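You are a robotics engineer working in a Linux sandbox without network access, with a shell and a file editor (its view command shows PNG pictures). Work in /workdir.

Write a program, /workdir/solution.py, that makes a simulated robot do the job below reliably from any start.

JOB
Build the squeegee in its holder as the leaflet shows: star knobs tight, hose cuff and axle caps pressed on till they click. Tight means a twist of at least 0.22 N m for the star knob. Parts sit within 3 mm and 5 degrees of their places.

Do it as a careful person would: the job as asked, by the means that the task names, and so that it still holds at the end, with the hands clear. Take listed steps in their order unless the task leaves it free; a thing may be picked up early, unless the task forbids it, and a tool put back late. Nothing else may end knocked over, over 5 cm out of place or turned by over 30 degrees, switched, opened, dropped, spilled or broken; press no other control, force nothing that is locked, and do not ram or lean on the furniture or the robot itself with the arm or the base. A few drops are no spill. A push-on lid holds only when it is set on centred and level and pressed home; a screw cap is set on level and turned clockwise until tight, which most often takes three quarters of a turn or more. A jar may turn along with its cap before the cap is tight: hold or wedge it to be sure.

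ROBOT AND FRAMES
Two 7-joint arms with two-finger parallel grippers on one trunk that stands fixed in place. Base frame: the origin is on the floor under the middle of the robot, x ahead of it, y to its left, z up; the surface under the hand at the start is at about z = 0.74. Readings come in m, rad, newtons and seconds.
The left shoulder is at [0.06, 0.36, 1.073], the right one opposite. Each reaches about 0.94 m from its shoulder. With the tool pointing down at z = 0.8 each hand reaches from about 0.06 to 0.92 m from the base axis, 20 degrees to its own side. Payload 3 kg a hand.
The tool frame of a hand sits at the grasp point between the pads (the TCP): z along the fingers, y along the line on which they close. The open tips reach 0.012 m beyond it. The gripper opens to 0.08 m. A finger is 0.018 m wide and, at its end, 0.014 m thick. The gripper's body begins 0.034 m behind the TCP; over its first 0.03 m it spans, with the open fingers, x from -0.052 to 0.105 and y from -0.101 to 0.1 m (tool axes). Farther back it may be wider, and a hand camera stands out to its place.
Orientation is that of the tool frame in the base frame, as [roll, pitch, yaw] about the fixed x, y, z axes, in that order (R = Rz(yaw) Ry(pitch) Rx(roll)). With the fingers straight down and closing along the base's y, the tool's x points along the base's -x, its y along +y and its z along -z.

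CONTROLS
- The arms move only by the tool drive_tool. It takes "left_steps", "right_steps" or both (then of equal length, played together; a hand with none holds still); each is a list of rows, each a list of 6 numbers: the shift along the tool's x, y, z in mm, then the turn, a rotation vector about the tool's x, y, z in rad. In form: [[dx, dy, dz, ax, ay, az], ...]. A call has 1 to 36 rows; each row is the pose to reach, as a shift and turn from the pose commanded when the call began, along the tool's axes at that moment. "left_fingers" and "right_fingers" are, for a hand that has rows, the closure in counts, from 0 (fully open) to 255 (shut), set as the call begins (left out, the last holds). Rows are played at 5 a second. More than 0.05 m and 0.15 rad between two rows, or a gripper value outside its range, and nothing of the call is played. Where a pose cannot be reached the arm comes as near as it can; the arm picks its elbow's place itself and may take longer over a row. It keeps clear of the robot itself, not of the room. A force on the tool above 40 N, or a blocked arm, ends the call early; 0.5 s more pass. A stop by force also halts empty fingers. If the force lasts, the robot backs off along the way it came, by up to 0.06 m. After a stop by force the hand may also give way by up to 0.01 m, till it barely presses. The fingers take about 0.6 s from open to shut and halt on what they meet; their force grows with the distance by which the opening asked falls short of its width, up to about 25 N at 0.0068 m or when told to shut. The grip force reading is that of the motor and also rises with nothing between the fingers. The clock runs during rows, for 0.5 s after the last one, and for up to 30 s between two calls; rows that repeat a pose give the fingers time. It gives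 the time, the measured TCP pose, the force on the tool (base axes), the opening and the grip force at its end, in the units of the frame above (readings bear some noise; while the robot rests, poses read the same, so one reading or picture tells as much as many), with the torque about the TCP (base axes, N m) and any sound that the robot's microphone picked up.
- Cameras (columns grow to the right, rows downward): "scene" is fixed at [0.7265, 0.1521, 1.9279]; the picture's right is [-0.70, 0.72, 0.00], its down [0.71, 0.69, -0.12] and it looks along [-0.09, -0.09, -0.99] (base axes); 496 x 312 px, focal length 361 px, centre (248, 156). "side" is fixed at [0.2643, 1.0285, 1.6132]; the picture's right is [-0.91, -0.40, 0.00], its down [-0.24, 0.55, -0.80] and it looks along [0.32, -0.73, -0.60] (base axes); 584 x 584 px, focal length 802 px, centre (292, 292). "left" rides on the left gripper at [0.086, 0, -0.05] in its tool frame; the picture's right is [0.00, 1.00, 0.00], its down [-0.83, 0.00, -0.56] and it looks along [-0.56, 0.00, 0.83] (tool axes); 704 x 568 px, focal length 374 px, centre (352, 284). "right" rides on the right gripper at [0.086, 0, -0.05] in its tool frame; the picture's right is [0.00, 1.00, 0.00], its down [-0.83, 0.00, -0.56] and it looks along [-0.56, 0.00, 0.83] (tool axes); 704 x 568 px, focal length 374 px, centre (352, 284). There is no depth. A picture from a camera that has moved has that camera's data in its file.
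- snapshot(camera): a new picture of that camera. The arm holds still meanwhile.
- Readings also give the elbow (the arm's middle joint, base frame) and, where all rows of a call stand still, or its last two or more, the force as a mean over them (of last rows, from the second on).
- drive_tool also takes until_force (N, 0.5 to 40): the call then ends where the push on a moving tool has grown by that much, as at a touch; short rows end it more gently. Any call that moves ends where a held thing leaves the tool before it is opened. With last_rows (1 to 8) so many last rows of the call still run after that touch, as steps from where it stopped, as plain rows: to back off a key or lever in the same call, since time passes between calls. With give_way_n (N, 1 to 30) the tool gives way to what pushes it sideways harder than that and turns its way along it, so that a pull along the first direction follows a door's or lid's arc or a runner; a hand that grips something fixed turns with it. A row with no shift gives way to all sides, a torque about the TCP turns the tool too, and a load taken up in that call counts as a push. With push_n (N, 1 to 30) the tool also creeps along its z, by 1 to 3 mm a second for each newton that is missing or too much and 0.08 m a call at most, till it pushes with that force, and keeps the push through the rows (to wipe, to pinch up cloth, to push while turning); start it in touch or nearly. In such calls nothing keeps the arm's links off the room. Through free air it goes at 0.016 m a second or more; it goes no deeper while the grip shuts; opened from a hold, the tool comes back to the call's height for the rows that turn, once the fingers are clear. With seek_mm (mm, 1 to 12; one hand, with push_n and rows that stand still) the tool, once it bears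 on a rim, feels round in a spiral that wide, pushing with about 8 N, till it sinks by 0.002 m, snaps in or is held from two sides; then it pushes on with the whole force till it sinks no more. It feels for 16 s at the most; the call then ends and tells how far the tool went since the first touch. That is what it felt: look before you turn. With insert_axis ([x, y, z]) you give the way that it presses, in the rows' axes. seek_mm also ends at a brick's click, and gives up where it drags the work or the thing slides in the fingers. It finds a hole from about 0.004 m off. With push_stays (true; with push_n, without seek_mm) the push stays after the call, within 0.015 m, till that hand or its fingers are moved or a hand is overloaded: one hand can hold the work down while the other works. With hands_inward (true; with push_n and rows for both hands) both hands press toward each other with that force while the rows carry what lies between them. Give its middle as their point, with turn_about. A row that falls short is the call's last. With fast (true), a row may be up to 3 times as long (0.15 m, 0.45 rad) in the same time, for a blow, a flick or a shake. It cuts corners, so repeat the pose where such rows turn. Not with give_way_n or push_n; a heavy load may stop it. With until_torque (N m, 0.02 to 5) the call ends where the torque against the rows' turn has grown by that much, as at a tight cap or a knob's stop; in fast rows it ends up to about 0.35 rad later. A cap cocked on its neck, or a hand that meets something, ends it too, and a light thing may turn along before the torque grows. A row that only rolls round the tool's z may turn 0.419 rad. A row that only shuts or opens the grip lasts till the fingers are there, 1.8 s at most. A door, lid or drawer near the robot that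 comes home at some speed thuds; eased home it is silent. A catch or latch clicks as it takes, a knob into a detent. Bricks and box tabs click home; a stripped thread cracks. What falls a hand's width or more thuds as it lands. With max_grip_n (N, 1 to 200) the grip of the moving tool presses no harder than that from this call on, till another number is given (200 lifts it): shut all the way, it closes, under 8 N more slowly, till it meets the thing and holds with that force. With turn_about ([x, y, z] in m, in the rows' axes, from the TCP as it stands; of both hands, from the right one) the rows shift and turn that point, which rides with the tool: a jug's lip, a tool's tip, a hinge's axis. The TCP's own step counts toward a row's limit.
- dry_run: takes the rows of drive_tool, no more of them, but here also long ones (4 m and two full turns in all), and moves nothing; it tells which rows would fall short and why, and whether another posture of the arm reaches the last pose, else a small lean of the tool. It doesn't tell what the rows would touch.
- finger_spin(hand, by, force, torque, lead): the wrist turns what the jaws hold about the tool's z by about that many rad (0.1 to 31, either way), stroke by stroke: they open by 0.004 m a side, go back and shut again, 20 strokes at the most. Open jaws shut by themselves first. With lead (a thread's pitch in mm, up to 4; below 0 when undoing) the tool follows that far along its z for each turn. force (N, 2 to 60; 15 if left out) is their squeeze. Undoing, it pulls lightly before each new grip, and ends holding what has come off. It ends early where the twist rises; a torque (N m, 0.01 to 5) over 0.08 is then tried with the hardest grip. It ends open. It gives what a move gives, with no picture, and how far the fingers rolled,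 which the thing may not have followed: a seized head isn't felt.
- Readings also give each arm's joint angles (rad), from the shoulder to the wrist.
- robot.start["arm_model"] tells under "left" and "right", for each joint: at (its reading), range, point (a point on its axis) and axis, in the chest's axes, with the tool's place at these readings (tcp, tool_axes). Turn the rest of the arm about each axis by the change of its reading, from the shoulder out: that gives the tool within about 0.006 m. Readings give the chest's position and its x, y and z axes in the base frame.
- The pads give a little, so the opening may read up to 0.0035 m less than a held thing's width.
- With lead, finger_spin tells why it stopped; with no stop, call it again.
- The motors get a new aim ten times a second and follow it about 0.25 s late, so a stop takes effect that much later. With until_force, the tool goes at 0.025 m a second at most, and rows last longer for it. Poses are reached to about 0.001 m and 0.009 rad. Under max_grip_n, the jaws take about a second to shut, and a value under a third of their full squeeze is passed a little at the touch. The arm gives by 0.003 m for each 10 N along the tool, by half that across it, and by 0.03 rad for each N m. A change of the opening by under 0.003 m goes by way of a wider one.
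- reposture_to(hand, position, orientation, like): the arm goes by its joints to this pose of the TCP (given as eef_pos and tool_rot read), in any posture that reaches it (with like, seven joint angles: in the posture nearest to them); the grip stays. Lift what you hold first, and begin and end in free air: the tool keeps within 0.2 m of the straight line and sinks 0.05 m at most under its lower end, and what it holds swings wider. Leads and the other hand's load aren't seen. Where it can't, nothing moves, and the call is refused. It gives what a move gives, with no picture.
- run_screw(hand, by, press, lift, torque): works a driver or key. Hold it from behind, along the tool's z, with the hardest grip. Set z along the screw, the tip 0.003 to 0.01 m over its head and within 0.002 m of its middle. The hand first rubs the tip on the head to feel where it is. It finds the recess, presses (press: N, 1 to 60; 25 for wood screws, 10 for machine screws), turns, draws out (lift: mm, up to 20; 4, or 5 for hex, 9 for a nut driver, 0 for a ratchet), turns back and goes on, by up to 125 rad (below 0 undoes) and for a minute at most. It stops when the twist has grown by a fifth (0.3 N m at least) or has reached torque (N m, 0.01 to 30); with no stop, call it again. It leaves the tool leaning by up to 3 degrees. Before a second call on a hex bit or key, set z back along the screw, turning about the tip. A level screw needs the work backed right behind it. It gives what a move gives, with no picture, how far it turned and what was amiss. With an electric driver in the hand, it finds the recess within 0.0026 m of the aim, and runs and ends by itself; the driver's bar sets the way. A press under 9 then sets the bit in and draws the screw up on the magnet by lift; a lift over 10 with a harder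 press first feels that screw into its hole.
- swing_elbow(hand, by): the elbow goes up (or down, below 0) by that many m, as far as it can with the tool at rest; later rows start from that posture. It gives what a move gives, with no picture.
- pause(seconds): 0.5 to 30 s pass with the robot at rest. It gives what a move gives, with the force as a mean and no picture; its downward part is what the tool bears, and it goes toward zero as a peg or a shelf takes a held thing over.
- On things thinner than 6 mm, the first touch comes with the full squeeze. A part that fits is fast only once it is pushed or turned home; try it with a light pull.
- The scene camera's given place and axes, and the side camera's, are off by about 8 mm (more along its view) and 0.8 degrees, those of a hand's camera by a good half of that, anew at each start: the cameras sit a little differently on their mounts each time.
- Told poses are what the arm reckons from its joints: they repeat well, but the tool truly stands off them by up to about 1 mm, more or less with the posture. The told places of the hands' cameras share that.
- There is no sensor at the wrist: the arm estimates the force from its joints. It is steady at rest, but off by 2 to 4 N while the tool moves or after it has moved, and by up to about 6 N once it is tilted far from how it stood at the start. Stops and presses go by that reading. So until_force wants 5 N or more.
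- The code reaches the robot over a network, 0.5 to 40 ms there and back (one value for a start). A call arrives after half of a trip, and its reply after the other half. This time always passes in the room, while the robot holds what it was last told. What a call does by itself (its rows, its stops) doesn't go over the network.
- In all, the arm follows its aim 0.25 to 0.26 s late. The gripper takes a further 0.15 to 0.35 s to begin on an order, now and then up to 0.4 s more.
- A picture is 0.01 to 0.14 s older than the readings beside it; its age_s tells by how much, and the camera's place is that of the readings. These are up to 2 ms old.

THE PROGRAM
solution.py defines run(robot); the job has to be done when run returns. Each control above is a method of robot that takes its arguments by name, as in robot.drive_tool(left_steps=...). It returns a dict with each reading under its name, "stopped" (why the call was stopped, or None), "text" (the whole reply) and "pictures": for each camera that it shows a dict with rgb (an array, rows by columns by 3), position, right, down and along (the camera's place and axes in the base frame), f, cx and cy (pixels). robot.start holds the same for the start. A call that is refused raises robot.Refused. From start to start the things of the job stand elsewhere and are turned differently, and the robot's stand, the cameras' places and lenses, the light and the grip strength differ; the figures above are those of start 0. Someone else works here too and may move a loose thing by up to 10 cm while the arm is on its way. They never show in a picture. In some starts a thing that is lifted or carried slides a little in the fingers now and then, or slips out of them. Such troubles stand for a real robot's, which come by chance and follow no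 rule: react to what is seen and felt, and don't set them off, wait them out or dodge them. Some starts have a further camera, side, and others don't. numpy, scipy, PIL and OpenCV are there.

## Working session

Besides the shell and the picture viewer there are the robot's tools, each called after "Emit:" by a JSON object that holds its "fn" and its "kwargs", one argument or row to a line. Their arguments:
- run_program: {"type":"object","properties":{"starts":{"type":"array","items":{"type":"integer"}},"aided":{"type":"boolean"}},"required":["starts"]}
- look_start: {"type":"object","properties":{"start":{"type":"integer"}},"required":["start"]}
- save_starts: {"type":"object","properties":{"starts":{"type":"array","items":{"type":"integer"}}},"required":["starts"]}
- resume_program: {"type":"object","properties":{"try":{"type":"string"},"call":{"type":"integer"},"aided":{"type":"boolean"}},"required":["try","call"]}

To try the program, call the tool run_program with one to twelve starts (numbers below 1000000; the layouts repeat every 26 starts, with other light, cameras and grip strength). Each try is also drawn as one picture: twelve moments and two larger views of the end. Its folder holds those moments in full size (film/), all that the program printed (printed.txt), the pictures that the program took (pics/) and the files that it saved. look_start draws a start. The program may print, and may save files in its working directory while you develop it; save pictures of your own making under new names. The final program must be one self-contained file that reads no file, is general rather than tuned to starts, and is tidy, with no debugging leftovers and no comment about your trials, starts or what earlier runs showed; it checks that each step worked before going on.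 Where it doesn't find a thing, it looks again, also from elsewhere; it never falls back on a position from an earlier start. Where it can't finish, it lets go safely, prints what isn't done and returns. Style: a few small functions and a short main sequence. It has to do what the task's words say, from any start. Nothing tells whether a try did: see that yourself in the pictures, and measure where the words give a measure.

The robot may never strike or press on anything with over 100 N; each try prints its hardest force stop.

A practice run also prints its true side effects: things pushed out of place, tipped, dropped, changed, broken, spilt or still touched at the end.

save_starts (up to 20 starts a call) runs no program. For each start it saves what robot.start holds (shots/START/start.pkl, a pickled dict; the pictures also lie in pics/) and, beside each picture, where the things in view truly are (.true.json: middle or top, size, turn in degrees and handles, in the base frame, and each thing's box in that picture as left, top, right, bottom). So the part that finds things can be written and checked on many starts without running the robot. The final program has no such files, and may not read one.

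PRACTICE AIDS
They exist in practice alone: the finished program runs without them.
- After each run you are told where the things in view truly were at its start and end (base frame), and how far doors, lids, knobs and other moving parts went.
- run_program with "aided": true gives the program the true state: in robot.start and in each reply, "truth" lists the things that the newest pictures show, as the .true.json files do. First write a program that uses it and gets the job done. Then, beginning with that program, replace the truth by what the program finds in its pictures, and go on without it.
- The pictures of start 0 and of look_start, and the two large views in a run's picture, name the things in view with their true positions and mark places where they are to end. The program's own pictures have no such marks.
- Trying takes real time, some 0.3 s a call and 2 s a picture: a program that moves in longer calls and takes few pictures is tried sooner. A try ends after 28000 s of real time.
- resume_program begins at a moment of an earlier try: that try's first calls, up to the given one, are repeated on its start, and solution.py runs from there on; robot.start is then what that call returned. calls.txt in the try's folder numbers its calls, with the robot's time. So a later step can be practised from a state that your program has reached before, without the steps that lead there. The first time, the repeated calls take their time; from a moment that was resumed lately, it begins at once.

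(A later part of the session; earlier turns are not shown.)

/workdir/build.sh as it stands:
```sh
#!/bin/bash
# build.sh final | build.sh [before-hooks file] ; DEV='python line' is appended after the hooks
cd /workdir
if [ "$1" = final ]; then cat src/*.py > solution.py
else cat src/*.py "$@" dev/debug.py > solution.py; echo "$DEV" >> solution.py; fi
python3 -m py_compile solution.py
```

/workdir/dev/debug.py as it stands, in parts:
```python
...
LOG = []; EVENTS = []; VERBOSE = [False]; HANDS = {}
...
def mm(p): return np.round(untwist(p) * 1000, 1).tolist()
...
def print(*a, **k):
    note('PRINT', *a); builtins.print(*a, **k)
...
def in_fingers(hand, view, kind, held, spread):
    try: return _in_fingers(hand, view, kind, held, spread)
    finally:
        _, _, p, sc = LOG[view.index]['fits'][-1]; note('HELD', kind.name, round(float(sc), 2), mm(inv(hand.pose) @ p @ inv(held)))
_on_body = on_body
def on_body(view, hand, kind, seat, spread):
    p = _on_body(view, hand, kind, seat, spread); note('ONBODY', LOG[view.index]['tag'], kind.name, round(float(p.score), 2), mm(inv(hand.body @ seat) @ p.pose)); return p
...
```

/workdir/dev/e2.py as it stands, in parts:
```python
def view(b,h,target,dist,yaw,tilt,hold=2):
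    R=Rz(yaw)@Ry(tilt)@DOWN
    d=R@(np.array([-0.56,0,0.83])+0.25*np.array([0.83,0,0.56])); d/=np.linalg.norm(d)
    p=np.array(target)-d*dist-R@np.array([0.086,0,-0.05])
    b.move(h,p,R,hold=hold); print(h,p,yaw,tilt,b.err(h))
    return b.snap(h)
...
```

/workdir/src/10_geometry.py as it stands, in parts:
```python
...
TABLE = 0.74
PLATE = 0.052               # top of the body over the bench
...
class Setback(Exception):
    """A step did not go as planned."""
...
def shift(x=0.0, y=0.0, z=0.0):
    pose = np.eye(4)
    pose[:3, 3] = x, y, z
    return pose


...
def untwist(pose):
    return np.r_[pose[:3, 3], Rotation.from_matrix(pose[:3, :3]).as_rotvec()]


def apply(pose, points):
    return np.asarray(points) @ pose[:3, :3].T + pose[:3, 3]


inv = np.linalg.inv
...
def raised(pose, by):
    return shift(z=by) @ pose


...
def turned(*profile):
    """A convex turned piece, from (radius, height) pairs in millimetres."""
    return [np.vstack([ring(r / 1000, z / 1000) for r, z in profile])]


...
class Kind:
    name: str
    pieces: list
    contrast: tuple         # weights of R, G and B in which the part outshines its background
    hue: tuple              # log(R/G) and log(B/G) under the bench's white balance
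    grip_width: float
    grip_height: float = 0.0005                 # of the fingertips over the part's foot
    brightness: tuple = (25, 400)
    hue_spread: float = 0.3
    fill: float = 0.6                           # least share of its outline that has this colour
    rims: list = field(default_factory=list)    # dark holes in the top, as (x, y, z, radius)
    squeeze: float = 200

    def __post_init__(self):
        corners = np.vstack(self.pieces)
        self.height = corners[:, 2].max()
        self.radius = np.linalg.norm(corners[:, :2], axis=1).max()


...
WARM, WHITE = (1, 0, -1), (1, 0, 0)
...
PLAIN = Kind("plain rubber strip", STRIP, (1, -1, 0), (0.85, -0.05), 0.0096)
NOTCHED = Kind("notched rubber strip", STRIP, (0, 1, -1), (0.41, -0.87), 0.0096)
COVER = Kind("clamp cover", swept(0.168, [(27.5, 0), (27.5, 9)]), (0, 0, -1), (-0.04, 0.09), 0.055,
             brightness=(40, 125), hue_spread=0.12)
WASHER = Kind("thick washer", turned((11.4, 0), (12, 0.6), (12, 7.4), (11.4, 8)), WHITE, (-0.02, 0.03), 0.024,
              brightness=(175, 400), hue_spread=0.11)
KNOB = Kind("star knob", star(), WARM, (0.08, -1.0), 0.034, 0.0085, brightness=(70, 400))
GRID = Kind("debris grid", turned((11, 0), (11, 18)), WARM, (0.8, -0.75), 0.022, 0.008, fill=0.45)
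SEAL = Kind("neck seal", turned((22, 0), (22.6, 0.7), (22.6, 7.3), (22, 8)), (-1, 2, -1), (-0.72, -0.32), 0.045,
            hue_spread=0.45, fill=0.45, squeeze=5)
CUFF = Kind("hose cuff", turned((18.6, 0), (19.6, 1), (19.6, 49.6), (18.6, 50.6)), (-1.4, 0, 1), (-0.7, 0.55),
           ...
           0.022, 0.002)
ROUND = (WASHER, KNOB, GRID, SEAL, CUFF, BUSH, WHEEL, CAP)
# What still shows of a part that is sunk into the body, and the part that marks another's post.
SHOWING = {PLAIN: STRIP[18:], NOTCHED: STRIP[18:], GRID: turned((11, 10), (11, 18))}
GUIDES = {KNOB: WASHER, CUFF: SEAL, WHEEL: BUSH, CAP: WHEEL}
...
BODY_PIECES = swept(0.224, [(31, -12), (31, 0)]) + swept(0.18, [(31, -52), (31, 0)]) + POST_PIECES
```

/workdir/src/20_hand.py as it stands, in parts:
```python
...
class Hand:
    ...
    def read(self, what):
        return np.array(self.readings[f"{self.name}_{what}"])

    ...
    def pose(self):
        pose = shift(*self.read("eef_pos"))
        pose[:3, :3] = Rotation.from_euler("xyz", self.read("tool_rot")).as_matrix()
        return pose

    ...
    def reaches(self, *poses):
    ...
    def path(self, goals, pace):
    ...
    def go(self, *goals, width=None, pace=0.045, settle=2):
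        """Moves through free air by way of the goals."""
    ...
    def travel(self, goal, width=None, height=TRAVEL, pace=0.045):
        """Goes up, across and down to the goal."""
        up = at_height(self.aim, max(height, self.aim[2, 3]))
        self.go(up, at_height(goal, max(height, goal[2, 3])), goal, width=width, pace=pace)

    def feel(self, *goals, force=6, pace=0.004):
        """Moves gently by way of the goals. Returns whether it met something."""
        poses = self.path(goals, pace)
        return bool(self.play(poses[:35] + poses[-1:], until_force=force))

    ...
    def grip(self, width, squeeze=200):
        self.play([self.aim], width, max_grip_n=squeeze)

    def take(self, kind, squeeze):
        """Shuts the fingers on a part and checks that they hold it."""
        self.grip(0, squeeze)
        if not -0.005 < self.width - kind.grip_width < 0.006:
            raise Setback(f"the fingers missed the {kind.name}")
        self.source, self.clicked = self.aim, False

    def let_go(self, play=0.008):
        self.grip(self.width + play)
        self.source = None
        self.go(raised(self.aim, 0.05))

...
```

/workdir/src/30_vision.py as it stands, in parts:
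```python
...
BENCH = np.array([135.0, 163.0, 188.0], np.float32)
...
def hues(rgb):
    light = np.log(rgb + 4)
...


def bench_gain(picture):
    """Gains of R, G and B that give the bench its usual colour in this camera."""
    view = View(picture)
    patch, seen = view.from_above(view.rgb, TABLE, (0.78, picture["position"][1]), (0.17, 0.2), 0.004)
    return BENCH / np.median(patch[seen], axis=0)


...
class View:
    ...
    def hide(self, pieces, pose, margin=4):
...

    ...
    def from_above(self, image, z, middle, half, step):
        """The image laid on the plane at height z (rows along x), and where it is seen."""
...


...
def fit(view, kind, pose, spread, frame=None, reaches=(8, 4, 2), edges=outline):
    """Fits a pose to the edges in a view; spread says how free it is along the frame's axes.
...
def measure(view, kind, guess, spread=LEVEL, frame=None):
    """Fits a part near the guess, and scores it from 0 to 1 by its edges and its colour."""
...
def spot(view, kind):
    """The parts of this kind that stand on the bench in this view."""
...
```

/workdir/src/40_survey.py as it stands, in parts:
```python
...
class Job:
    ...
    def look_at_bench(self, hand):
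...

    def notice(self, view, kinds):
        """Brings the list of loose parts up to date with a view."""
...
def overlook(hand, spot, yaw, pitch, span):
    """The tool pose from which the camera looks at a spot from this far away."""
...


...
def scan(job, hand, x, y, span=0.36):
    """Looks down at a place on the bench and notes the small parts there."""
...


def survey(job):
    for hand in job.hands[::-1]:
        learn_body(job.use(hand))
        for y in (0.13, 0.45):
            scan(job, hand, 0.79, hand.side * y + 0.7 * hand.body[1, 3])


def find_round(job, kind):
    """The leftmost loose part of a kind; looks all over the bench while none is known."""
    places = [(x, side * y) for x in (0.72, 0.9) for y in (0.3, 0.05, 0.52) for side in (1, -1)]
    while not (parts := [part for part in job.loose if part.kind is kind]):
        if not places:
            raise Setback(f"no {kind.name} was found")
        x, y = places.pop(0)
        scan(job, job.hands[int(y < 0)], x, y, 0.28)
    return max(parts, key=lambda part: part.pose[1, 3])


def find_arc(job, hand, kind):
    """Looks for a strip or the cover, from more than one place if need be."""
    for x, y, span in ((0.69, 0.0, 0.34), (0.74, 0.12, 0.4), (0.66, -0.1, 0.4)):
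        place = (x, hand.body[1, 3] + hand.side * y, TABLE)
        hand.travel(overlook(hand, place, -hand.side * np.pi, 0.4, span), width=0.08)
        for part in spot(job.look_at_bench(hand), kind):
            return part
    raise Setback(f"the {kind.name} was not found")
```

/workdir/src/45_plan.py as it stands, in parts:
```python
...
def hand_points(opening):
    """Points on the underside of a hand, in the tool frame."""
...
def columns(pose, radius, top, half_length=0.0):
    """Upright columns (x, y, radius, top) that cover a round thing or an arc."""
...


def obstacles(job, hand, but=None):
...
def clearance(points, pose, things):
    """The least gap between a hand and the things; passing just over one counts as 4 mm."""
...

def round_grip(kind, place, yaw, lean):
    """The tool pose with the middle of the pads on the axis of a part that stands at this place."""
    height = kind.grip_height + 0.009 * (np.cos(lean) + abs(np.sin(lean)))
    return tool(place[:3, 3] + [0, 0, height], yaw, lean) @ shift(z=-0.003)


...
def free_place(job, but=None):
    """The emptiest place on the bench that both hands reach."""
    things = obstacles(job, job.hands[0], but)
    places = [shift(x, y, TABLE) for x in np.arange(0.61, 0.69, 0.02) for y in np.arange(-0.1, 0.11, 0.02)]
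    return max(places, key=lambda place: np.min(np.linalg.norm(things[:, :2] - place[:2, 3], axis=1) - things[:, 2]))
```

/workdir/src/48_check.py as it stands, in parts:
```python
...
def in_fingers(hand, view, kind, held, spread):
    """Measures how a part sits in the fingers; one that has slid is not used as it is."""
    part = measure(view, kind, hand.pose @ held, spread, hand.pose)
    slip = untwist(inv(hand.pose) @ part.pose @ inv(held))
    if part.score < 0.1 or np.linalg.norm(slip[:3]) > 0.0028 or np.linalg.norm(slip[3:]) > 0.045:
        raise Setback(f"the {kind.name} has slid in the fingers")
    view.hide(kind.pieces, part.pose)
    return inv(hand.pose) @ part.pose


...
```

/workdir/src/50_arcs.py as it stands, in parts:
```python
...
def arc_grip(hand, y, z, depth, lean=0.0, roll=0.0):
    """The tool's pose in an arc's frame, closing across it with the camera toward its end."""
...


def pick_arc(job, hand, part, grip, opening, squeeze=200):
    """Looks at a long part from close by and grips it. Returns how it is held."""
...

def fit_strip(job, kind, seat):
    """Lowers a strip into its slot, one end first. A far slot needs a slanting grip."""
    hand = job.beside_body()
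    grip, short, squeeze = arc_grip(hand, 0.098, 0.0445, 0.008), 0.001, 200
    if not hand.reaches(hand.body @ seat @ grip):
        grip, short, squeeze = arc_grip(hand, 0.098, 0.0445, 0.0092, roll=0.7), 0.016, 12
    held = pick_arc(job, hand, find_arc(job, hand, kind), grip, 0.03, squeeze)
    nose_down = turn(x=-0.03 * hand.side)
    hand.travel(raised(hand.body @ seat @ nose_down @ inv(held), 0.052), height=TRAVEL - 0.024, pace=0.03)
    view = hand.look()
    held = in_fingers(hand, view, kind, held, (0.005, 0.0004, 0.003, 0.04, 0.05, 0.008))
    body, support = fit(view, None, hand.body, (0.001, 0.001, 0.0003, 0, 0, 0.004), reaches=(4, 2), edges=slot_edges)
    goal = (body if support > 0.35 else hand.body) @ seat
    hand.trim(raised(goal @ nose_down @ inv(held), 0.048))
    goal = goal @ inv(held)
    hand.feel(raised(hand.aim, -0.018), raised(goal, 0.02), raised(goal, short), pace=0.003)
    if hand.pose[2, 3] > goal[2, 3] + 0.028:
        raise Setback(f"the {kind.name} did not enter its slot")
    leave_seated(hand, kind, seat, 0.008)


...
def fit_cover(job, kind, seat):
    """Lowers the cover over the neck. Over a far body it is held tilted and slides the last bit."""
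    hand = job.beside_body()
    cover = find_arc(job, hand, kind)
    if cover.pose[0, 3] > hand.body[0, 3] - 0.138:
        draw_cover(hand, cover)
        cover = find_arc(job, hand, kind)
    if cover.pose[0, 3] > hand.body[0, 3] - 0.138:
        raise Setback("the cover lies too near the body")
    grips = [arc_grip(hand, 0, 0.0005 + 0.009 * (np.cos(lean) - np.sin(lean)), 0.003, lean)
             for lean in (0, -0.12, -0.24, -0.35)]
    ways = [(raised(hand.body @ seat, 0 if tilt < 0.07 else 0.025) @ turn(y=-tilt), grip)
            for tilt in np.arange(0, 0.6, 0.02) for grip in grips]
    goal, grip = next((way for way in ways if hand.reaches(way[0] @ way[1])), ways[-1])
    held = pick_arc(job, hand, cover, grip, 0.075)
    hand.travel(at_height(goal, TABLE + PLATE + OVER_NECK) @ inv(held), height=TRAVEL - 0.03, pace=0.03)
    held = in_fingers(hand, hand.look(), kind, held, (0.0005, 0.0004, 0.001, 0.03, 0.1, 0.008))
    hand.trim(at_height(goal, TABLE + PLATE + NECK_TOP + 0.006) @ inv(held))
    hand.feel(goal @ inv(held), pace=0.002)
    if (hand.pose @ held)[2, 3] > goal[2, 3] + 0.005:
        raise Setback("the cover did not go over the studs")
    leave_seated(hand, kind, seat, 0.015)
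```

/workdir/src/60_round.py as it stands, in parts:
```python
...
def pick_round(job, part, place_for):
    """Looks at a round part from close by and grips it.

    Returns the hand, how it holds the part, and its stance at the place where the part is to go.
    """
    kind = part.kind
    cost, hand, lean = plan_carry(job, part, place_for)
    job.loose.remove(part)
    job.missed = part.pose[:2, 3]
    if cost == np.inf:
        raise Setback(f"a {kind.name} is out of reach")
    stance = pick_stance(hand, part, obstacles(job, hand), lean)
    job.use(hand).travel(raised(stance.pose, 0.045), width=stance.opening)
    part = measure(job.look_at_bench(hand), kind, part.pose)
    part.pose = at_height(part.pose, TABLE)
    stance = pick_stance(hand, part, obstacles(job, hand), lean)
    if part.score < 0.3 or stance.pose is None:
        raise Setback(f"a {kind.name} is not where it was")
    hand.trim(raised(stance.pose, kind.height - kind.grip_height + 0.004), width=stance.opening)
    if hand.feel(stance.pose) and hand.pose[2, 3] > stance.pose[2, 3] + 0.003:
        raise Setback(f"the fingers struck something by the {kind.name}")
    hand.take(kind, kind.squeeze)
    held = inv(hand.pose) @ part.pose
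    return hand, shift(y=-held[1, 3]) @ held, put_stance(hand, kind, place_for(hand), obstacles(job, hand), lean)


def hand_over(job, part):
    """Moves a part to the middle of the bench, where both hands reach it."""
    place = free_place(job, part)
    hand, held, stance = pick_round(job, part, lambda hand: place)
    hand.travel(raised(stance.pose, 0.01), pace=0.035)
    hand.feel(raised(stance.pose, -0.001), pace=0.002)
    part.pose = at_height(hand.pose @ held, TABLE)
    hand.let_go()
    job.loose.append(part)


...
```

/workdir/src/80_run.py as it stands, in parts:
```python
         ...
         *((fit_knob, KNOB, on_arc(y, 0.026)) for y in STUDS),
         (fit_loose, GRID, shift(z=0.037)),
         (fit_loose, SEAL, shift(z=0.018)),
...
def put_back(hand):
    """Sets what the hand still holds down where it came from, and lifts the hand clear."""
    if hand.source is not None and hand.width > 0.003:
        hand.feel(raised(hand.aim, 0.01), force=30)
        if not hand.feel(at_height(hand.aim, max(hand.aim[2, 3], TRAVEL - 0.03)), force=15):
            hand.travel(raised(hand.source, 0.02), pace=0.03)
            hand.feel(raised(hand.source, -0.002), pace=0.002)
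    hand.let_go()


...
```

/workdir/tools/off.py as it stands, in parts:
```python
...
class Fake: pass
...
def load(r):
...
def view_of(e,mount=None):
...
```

```bash
cd /workdir && python3 - <<'E'
import re
def sub(f,a,b,n=1):
    s=open(f).read(); assert s.count(a)>=1,(f,a); open(f,'w').write(s.replace(a,b) if n==0 else s.replace(a,b,n))
g='src/10_geometry.py'
sub(g,'grip_height: float = 0.0005                 # of','grip_height: float = 0.002                  # of')
sub(g,'    squeeze: float = 200\n','    shut: float = 0.0                           # the opening that is asked for to hold it\n')
sub(g,'''turned((11.4, 0), (12, 0.6), (12, 7.4), (11.4, 8)), WHITE, (-0.02, 0.03), 0.024,
              brightness''','''turned((11.5, 0), (12.15, 0.6), (12.15, 7.4), (11.5, 8)), (2, 0, -1.3), (-0.02, 0.03),
              0.024, brightness''')
sub(g,'turned((11, 0), (11, 18)), WARM, (0.8, -0.75), 0.022, 0.008, fill=0.45)','turned((11, 0), (11, 17.4), (10.4, 18)), WARM, (0.8, -0.75), 0.022, 0.0105, fill=0.45)')
sub(g,'fill=0.45, squeeze=5)','fill=0.45, shut=0.0415)')
sub(g,'GRID: turned((11, 10), (11, 18))}','GRID: turned((11, 12), (11, 17.4), (10.4, 18))}')
h='src/20_hand.py'
sub(h,'''    def take(self, kind, squeeze):
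        """Shuts the fingers on a part and checks that they hold it."""
        self.grip(0, squeeze)''','''    def take(self, kind, squeeze=200):
        """Shuts the fingers on a part and checks that they hold it."""
        self.grip(kind.shut, squeeze)''')
v='src/30_vision.py'
sub(v,'''    patch, seen = view.from_above(view.rgb, TABLE, (0.78, picture["position"][1]), (0.17, 0.2), 0.004)
    return BENCH / np.median(patch[seen], axis=0)''','''    patch, seen = view.from_above(cv2.blur(view.rgb, (5, 5)), TABLE, (0.76, picture["position"][1]), (0.16, 0.3), 0.008)
    hue = hues(patch[seen]) @ [1, 1j]
    commonest = max(hue[::5], key=lambda value: np.sum(abs(hue - value) < 0.03))
    return BENCH / np.percentile(patch[seen][abs(hue - commonest) < 0.04], 65, axis=0)''')
c='src/48_check.py'
sub(c,'''    part = measure(view, kind, hand.pose @ held, spread, hand.pose)
    slip = untwist(inv(hand.pose) @ part.pose @ inv(held))
    if part.score < 0.1 or np.linalg.norm(slip[:3]) > 0.0028 or np.linalg.norm(slip[3:]) > 0.045:
        raise Setback(f"the {kind.name} has slid in the fingers")
    view.hide(kind.pieces, part.pose)
    return inv(hand.pose) @ part.pose''','''    pose, support = fit(view, kind, hand.pose @ held, spread, hand.pose)
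    slip = untwist(inv(hand.pose) @ pose @ inv(held) )
    if support < 0.45 or np.linalg.norm(slip[:3]) > 0.0028 or np.linalg.norm(slip[3:]) > 0.045:
        raise Setback(f"the {kind.name} has slid in the fingers")
    view.hide(kind.pieces, pose)
    return inv(hand.pose) @ pose'''.replace('inv(held) )','inv(held))'))
sub(c,'hand.take(kind, kind.squeeze)','hand.take(kind)')
r='src/60_round.py'
sub(r,'hand.take(kind, kind.squeeze)','hand.take(kind)')
sub(r,'hand.feel(raised(stance.pose, -0.001), pace=0.002)','hand.feel(raised(stance.pose, 0.0005), pace=0.002)')
sub('src/80_run.py','hand.feel(raised(hand.source, -0.002), pace=0.002)','hand.feel(raised(hand.source, 0.0005), pace=0.002)')
sub('src/80_run.py','shift(z=0.037)','shift(z=0.038)')
sub('src/80_run.py','tries=6','tries=8')
p='src/45_plan.py'
sub(p,'''    things = obstacles(job, job.hands[0], but)
    places = [shift(x, y, TABLE) for x in np.arange(0.61, 0.69, 0.02) for y in np.arange(-0.1, 0.11, 0.02)]
    return max(places, key=lambda place: np.min(np.linalg.norm(things[:, :2] - place[:2, 3], axis=1) - things[:, 2]))''',
'''    things, body = obstacles(job, job.hands[0], but), job.hands[0].body
    places = [shift(body[0, 3] - x, y, TABLE) for x in (0.15, 0.13, 0.17) for y in (0, 0.03, -0.03, 0.06, -0.06, 0.1, -0.1)]
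    return max(places, key=lambda place: room(columns(place, 0, 0), things))''')
sub(p,'''def round_grip(''','''def room(own, things):
    """The gap on the bench between two sets of columns, up to one that is ample."""
    gaps = np.linalg.norm(np.array(own)[:, None, :2] - things[:, :2], axis=-1) - things[:, 2]
    return min(gaps.min() - own[0][2], 0.055)


def round_grip(''')
E
grep -n "squeeze" src/*.py
```

```text
src/20_hand.py:124:    def grip(self, width, squeeze=200):
src/20_hand.py:125:        self.play([self.aim], width, max_grip_n=squeeze)
src/20_hand.py:127:    def take(self, kind, squeeze=200):
src/20_hand.py:129:        self.grip(kind.shut, squeeze)
src/50_arcs.py:15:def pick_arc(job, hand, part, grip, opening, squeeze=200):
src/50_arcs.py:24:    hand.take(part.kind, squeeze)
src/50_arcs.py:31:    grip, short, squeeze = arc_grip(hand, 0.098, 0.0445, 0.008), 0.001, 200
src/50_arcs.py:33:        grip, short, squeeze = arc_grip(hand, 0.098, 0.0445, 0.0092, roll=0.7), 0.016, 12
src/50_arcs.py:34:    held = pick_arc(job, hand, find_arc(job, hand, kind), grip, 0.03, squeeze)
```

```bash
cd /workdir && python3 - <<'E'
def sub(f,a,b,n=1):
    s=open(f).read(); assert s.count(a)>=1,(f,a); open(f,'w').write(s.replace(a,b) if n==0 else s.replace(a,b,n))
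sub('src/10_geometry.py','ROUND = (WASHER','ARCS = (PLAIN, NOTCHED, COVER)\nROUND = (WASHER')
s='src/40_survey.py'
sub(s,'''            scan(job, hand, 0.79, hand.side * y + 0.7 * hand.body[1, 3])''','''            scan(job, hand, *apply(hand.body, (-0.025, hand.side * y, 0))[:2])''')
sub(s,'''    places = [(x, side * y) for x in (0.72, 0.9) for y in (0.3, 0.05, 0.52) for side in (1, -1)]''',
'''    places = [apply(job.hands[0].body, (x, side * y, 0))[:2]
              for x in (-0.11, 0.07) for y in (0.3, 0.06, 0.52) for side in (1, -1)]''')
sub(s,'''    for x, y, span in ((0.69, 0.0, 0.34), (0.74, 0.12, 0.4), (0.66, -0.1, 0.4)):
        place = (x, hand.body[1, 3] + hand.side * y, TABLE)
        hand.travel(overlook(hand, place, -hand.side * np.pi, 0.4, span), width=0.08)
        for part in spot(job.look_at_bench(hand), kind):
            return part
''','''    for x, y, span in ((-0.125, 0.0, 0.34), (-0.07, 0.12, 0.4), (-0.15, -0.1, 0.4)):
        place = apply(hand.body, (x, hand.side * y, -PLATE))
        hand.travel(overlook(hand, place, -hand.side * np.pi, 0.4, span), width=0.08)
        job.loose = [part for part in job.loose if part.kind in ROUND]
        job.notice(job.look_at_bench(hand), ARCS[ARCS.index(kind):])
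        for part in job.loose:
            if part.kind is kind:
                job.loose.remove(part)
                return part
''')
a='src/50_arcs.py'
sub(a,'''def fit_strip(''','''def drag_strip(job, hand, strip):
    """Drags a strip away from its neighbours, by whatever spot the fingers fit round."""
    things, points = obstacles(job, hand), hand_points(0.018)
    grips = [arc_grip(hand, y, 0.0445, 0.008) for y in sorted(np.linspace(-0.174, 0.174, 31), key=abs)]
    grip = max(grips, key=lambda grip: min(clearance(points, strip.pose @ grip, things), 0.004))
    back = np.clip(hand.body[0, 3] - 0.232 - strip.pose[0, 3], -0.04, 0)
    moves = [shift(x, y) for x in np.arange(back, 0.041, 0.01) for y in (0, 0.03, -0.03)]
    move = max(moves, key=lambda move: room(columns(move @ strip.pose, 0.005, 0, 0.17), things))
    pick_arc(job, hand, strip, grip, 0.018)
    hand.go(move @ raised(hand.aim, 0.001), pace=0.01)
    hand.let_go()


def fit_strip(''')
sub(a,'''    grip, short, squeeze = arc_grip(hand, 0.098, 0.0445, 0.008), 0.001, 200
    if not hand.reaches(hand.body @ seat @ grip):
        grip, short, squeeze = arc_grip(hand, 0.098, 0.0445, 0.0092, roll=0.7), 0.016, 12
    held = pick_arc(job, hand, find_arc(job, hand, kind), grip, 0.03, squeeze)
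''','''    grip, opening, short, squeeze = arc_grip(hand, 0.098, 0.0445, 0.008), 0.022, 0.001, 200
    if not hand.reaches(hand.body @ seat @ grip):
        grip, opening, short, squeeze = arc_grip(hand, 0.098, 0.0445, 0.0092, roll=0.7), 0.028, 0.016, 12
    strip = find_arc(job, hand, kind)
    if clearance(hand_points(opening), strip.pose @ grip, obstacles(job, hand)) < 0.001:
        drag_strip(job, hand, strip)
        strip = find_arc(job, hand, kind)
    held = pick_arc(job, hand, strip, grip, opening, squeeze)
''')
sub(a,'arc_grip(hand, 0, 0.0005 + 0.009','arc_grip(hand, 0, 0.0015 + 0.009')
d='dev/debug.py'
sub(d,'''        _, _, p, sc = LOG[view.index]['fits'][-1]; note''','''        _, _, p, sc = [f for f in LOG[view.index]['fits'] if f[0] == kind.name][-1]; note''')
E
cat > /tmp/w.py <<'E'
import sys; sys.path.insert(0,'/workdir/tools')
from off import *
log=load('/workdir/runs/019_start0')
for i in (12,14):
    e=log[i]; v=view_of(e); v.hide(BODY_PIECES,e['body'])
    class J(Job):
        def __init__(s): s.loose=[]; s.built=[]
    job=J(); job.notice(v,ARCS); print([(p.kind.name,p.pose[:2,3].round(3),round(p.score,2)) for p in job.loose])
    h=Fake(); h.body=e['body']; h.side=-1
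    strip=[p for p in job.loose if p.kind is PLAIN][0]; job.loose.remove(strip)
    things=obstacles(job,h)
    for op,g in ((0.022,arc_grip(h,0.098,0.0445,0.008)),(0.028,arc_grip(h,0.098,0.0445,0.0092,roll=0.7))): print('clear',clearance(hand_points(op),strip.pose@g,things))
    print([round(clearance(hand_points(0.018),strip.pose@arc_grip(h,y,0.0445,0.008),things)*1000) for y in np.linspace(-.174,.174,31)])
log=load('/workdir/runs/019_start3'); e=log[39]; v=view_of(e); h=Fake(); h.body=e['body']
p=on_body(v,h,GRID,shift(z=0.038),(0.001, 0.001, 0.005, 0.02, 0.02, 0.2)); print(p.score,mm(inv(h.body@shift(z=0.038))@p.pose))
E
python3 /tmp/w.py; DEV='SKIP += [KNOB]; TRUST += [*ROUND]' ./build.sh
```

```text
[('plain rubber strip', array([ 0.584, -0.079]), np.float64(0.7)), ('clamp cover', array([ 0.707, -0.052]), np.float64(0.66)), ('notched rubber strip', array([ 0.644, -0.051]), np.float64(0.54))]
clear 0.014
clear 0.014
[14, 14, 14, 14, 14, 14, 14, 14, 14, 14, 14, 14, 14, 14, 14, 14, 14, 14, 14, 14, 14, 14, 14, 14, 14, 14, 14, 14, 14, 14, 14]
[('clamp cover', array([ 0.707, -0.051]), np.float64(0.76)), ('plain rubber strip', array([ 0.609, -0.03 ]), np.float64(0.68)), ('notched rubber strip', array([ 0.644, -0.051]), np.float64(0.56))]
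clear -0.004584394422012309
clear 0.006293095074918816
[14, 14, 14, 14, 14, 14, 14, 14, 14, 14, 14, 13, 11, 10, 9, 7, 6, 5, 4, 2, 1, 0, -1, -3, -4, -3, -3, -4, -3, -3, -4]
0.25757575757575757 [-0.3, 0.9, 1.8, -5.4, -0.5, 26.7]
```

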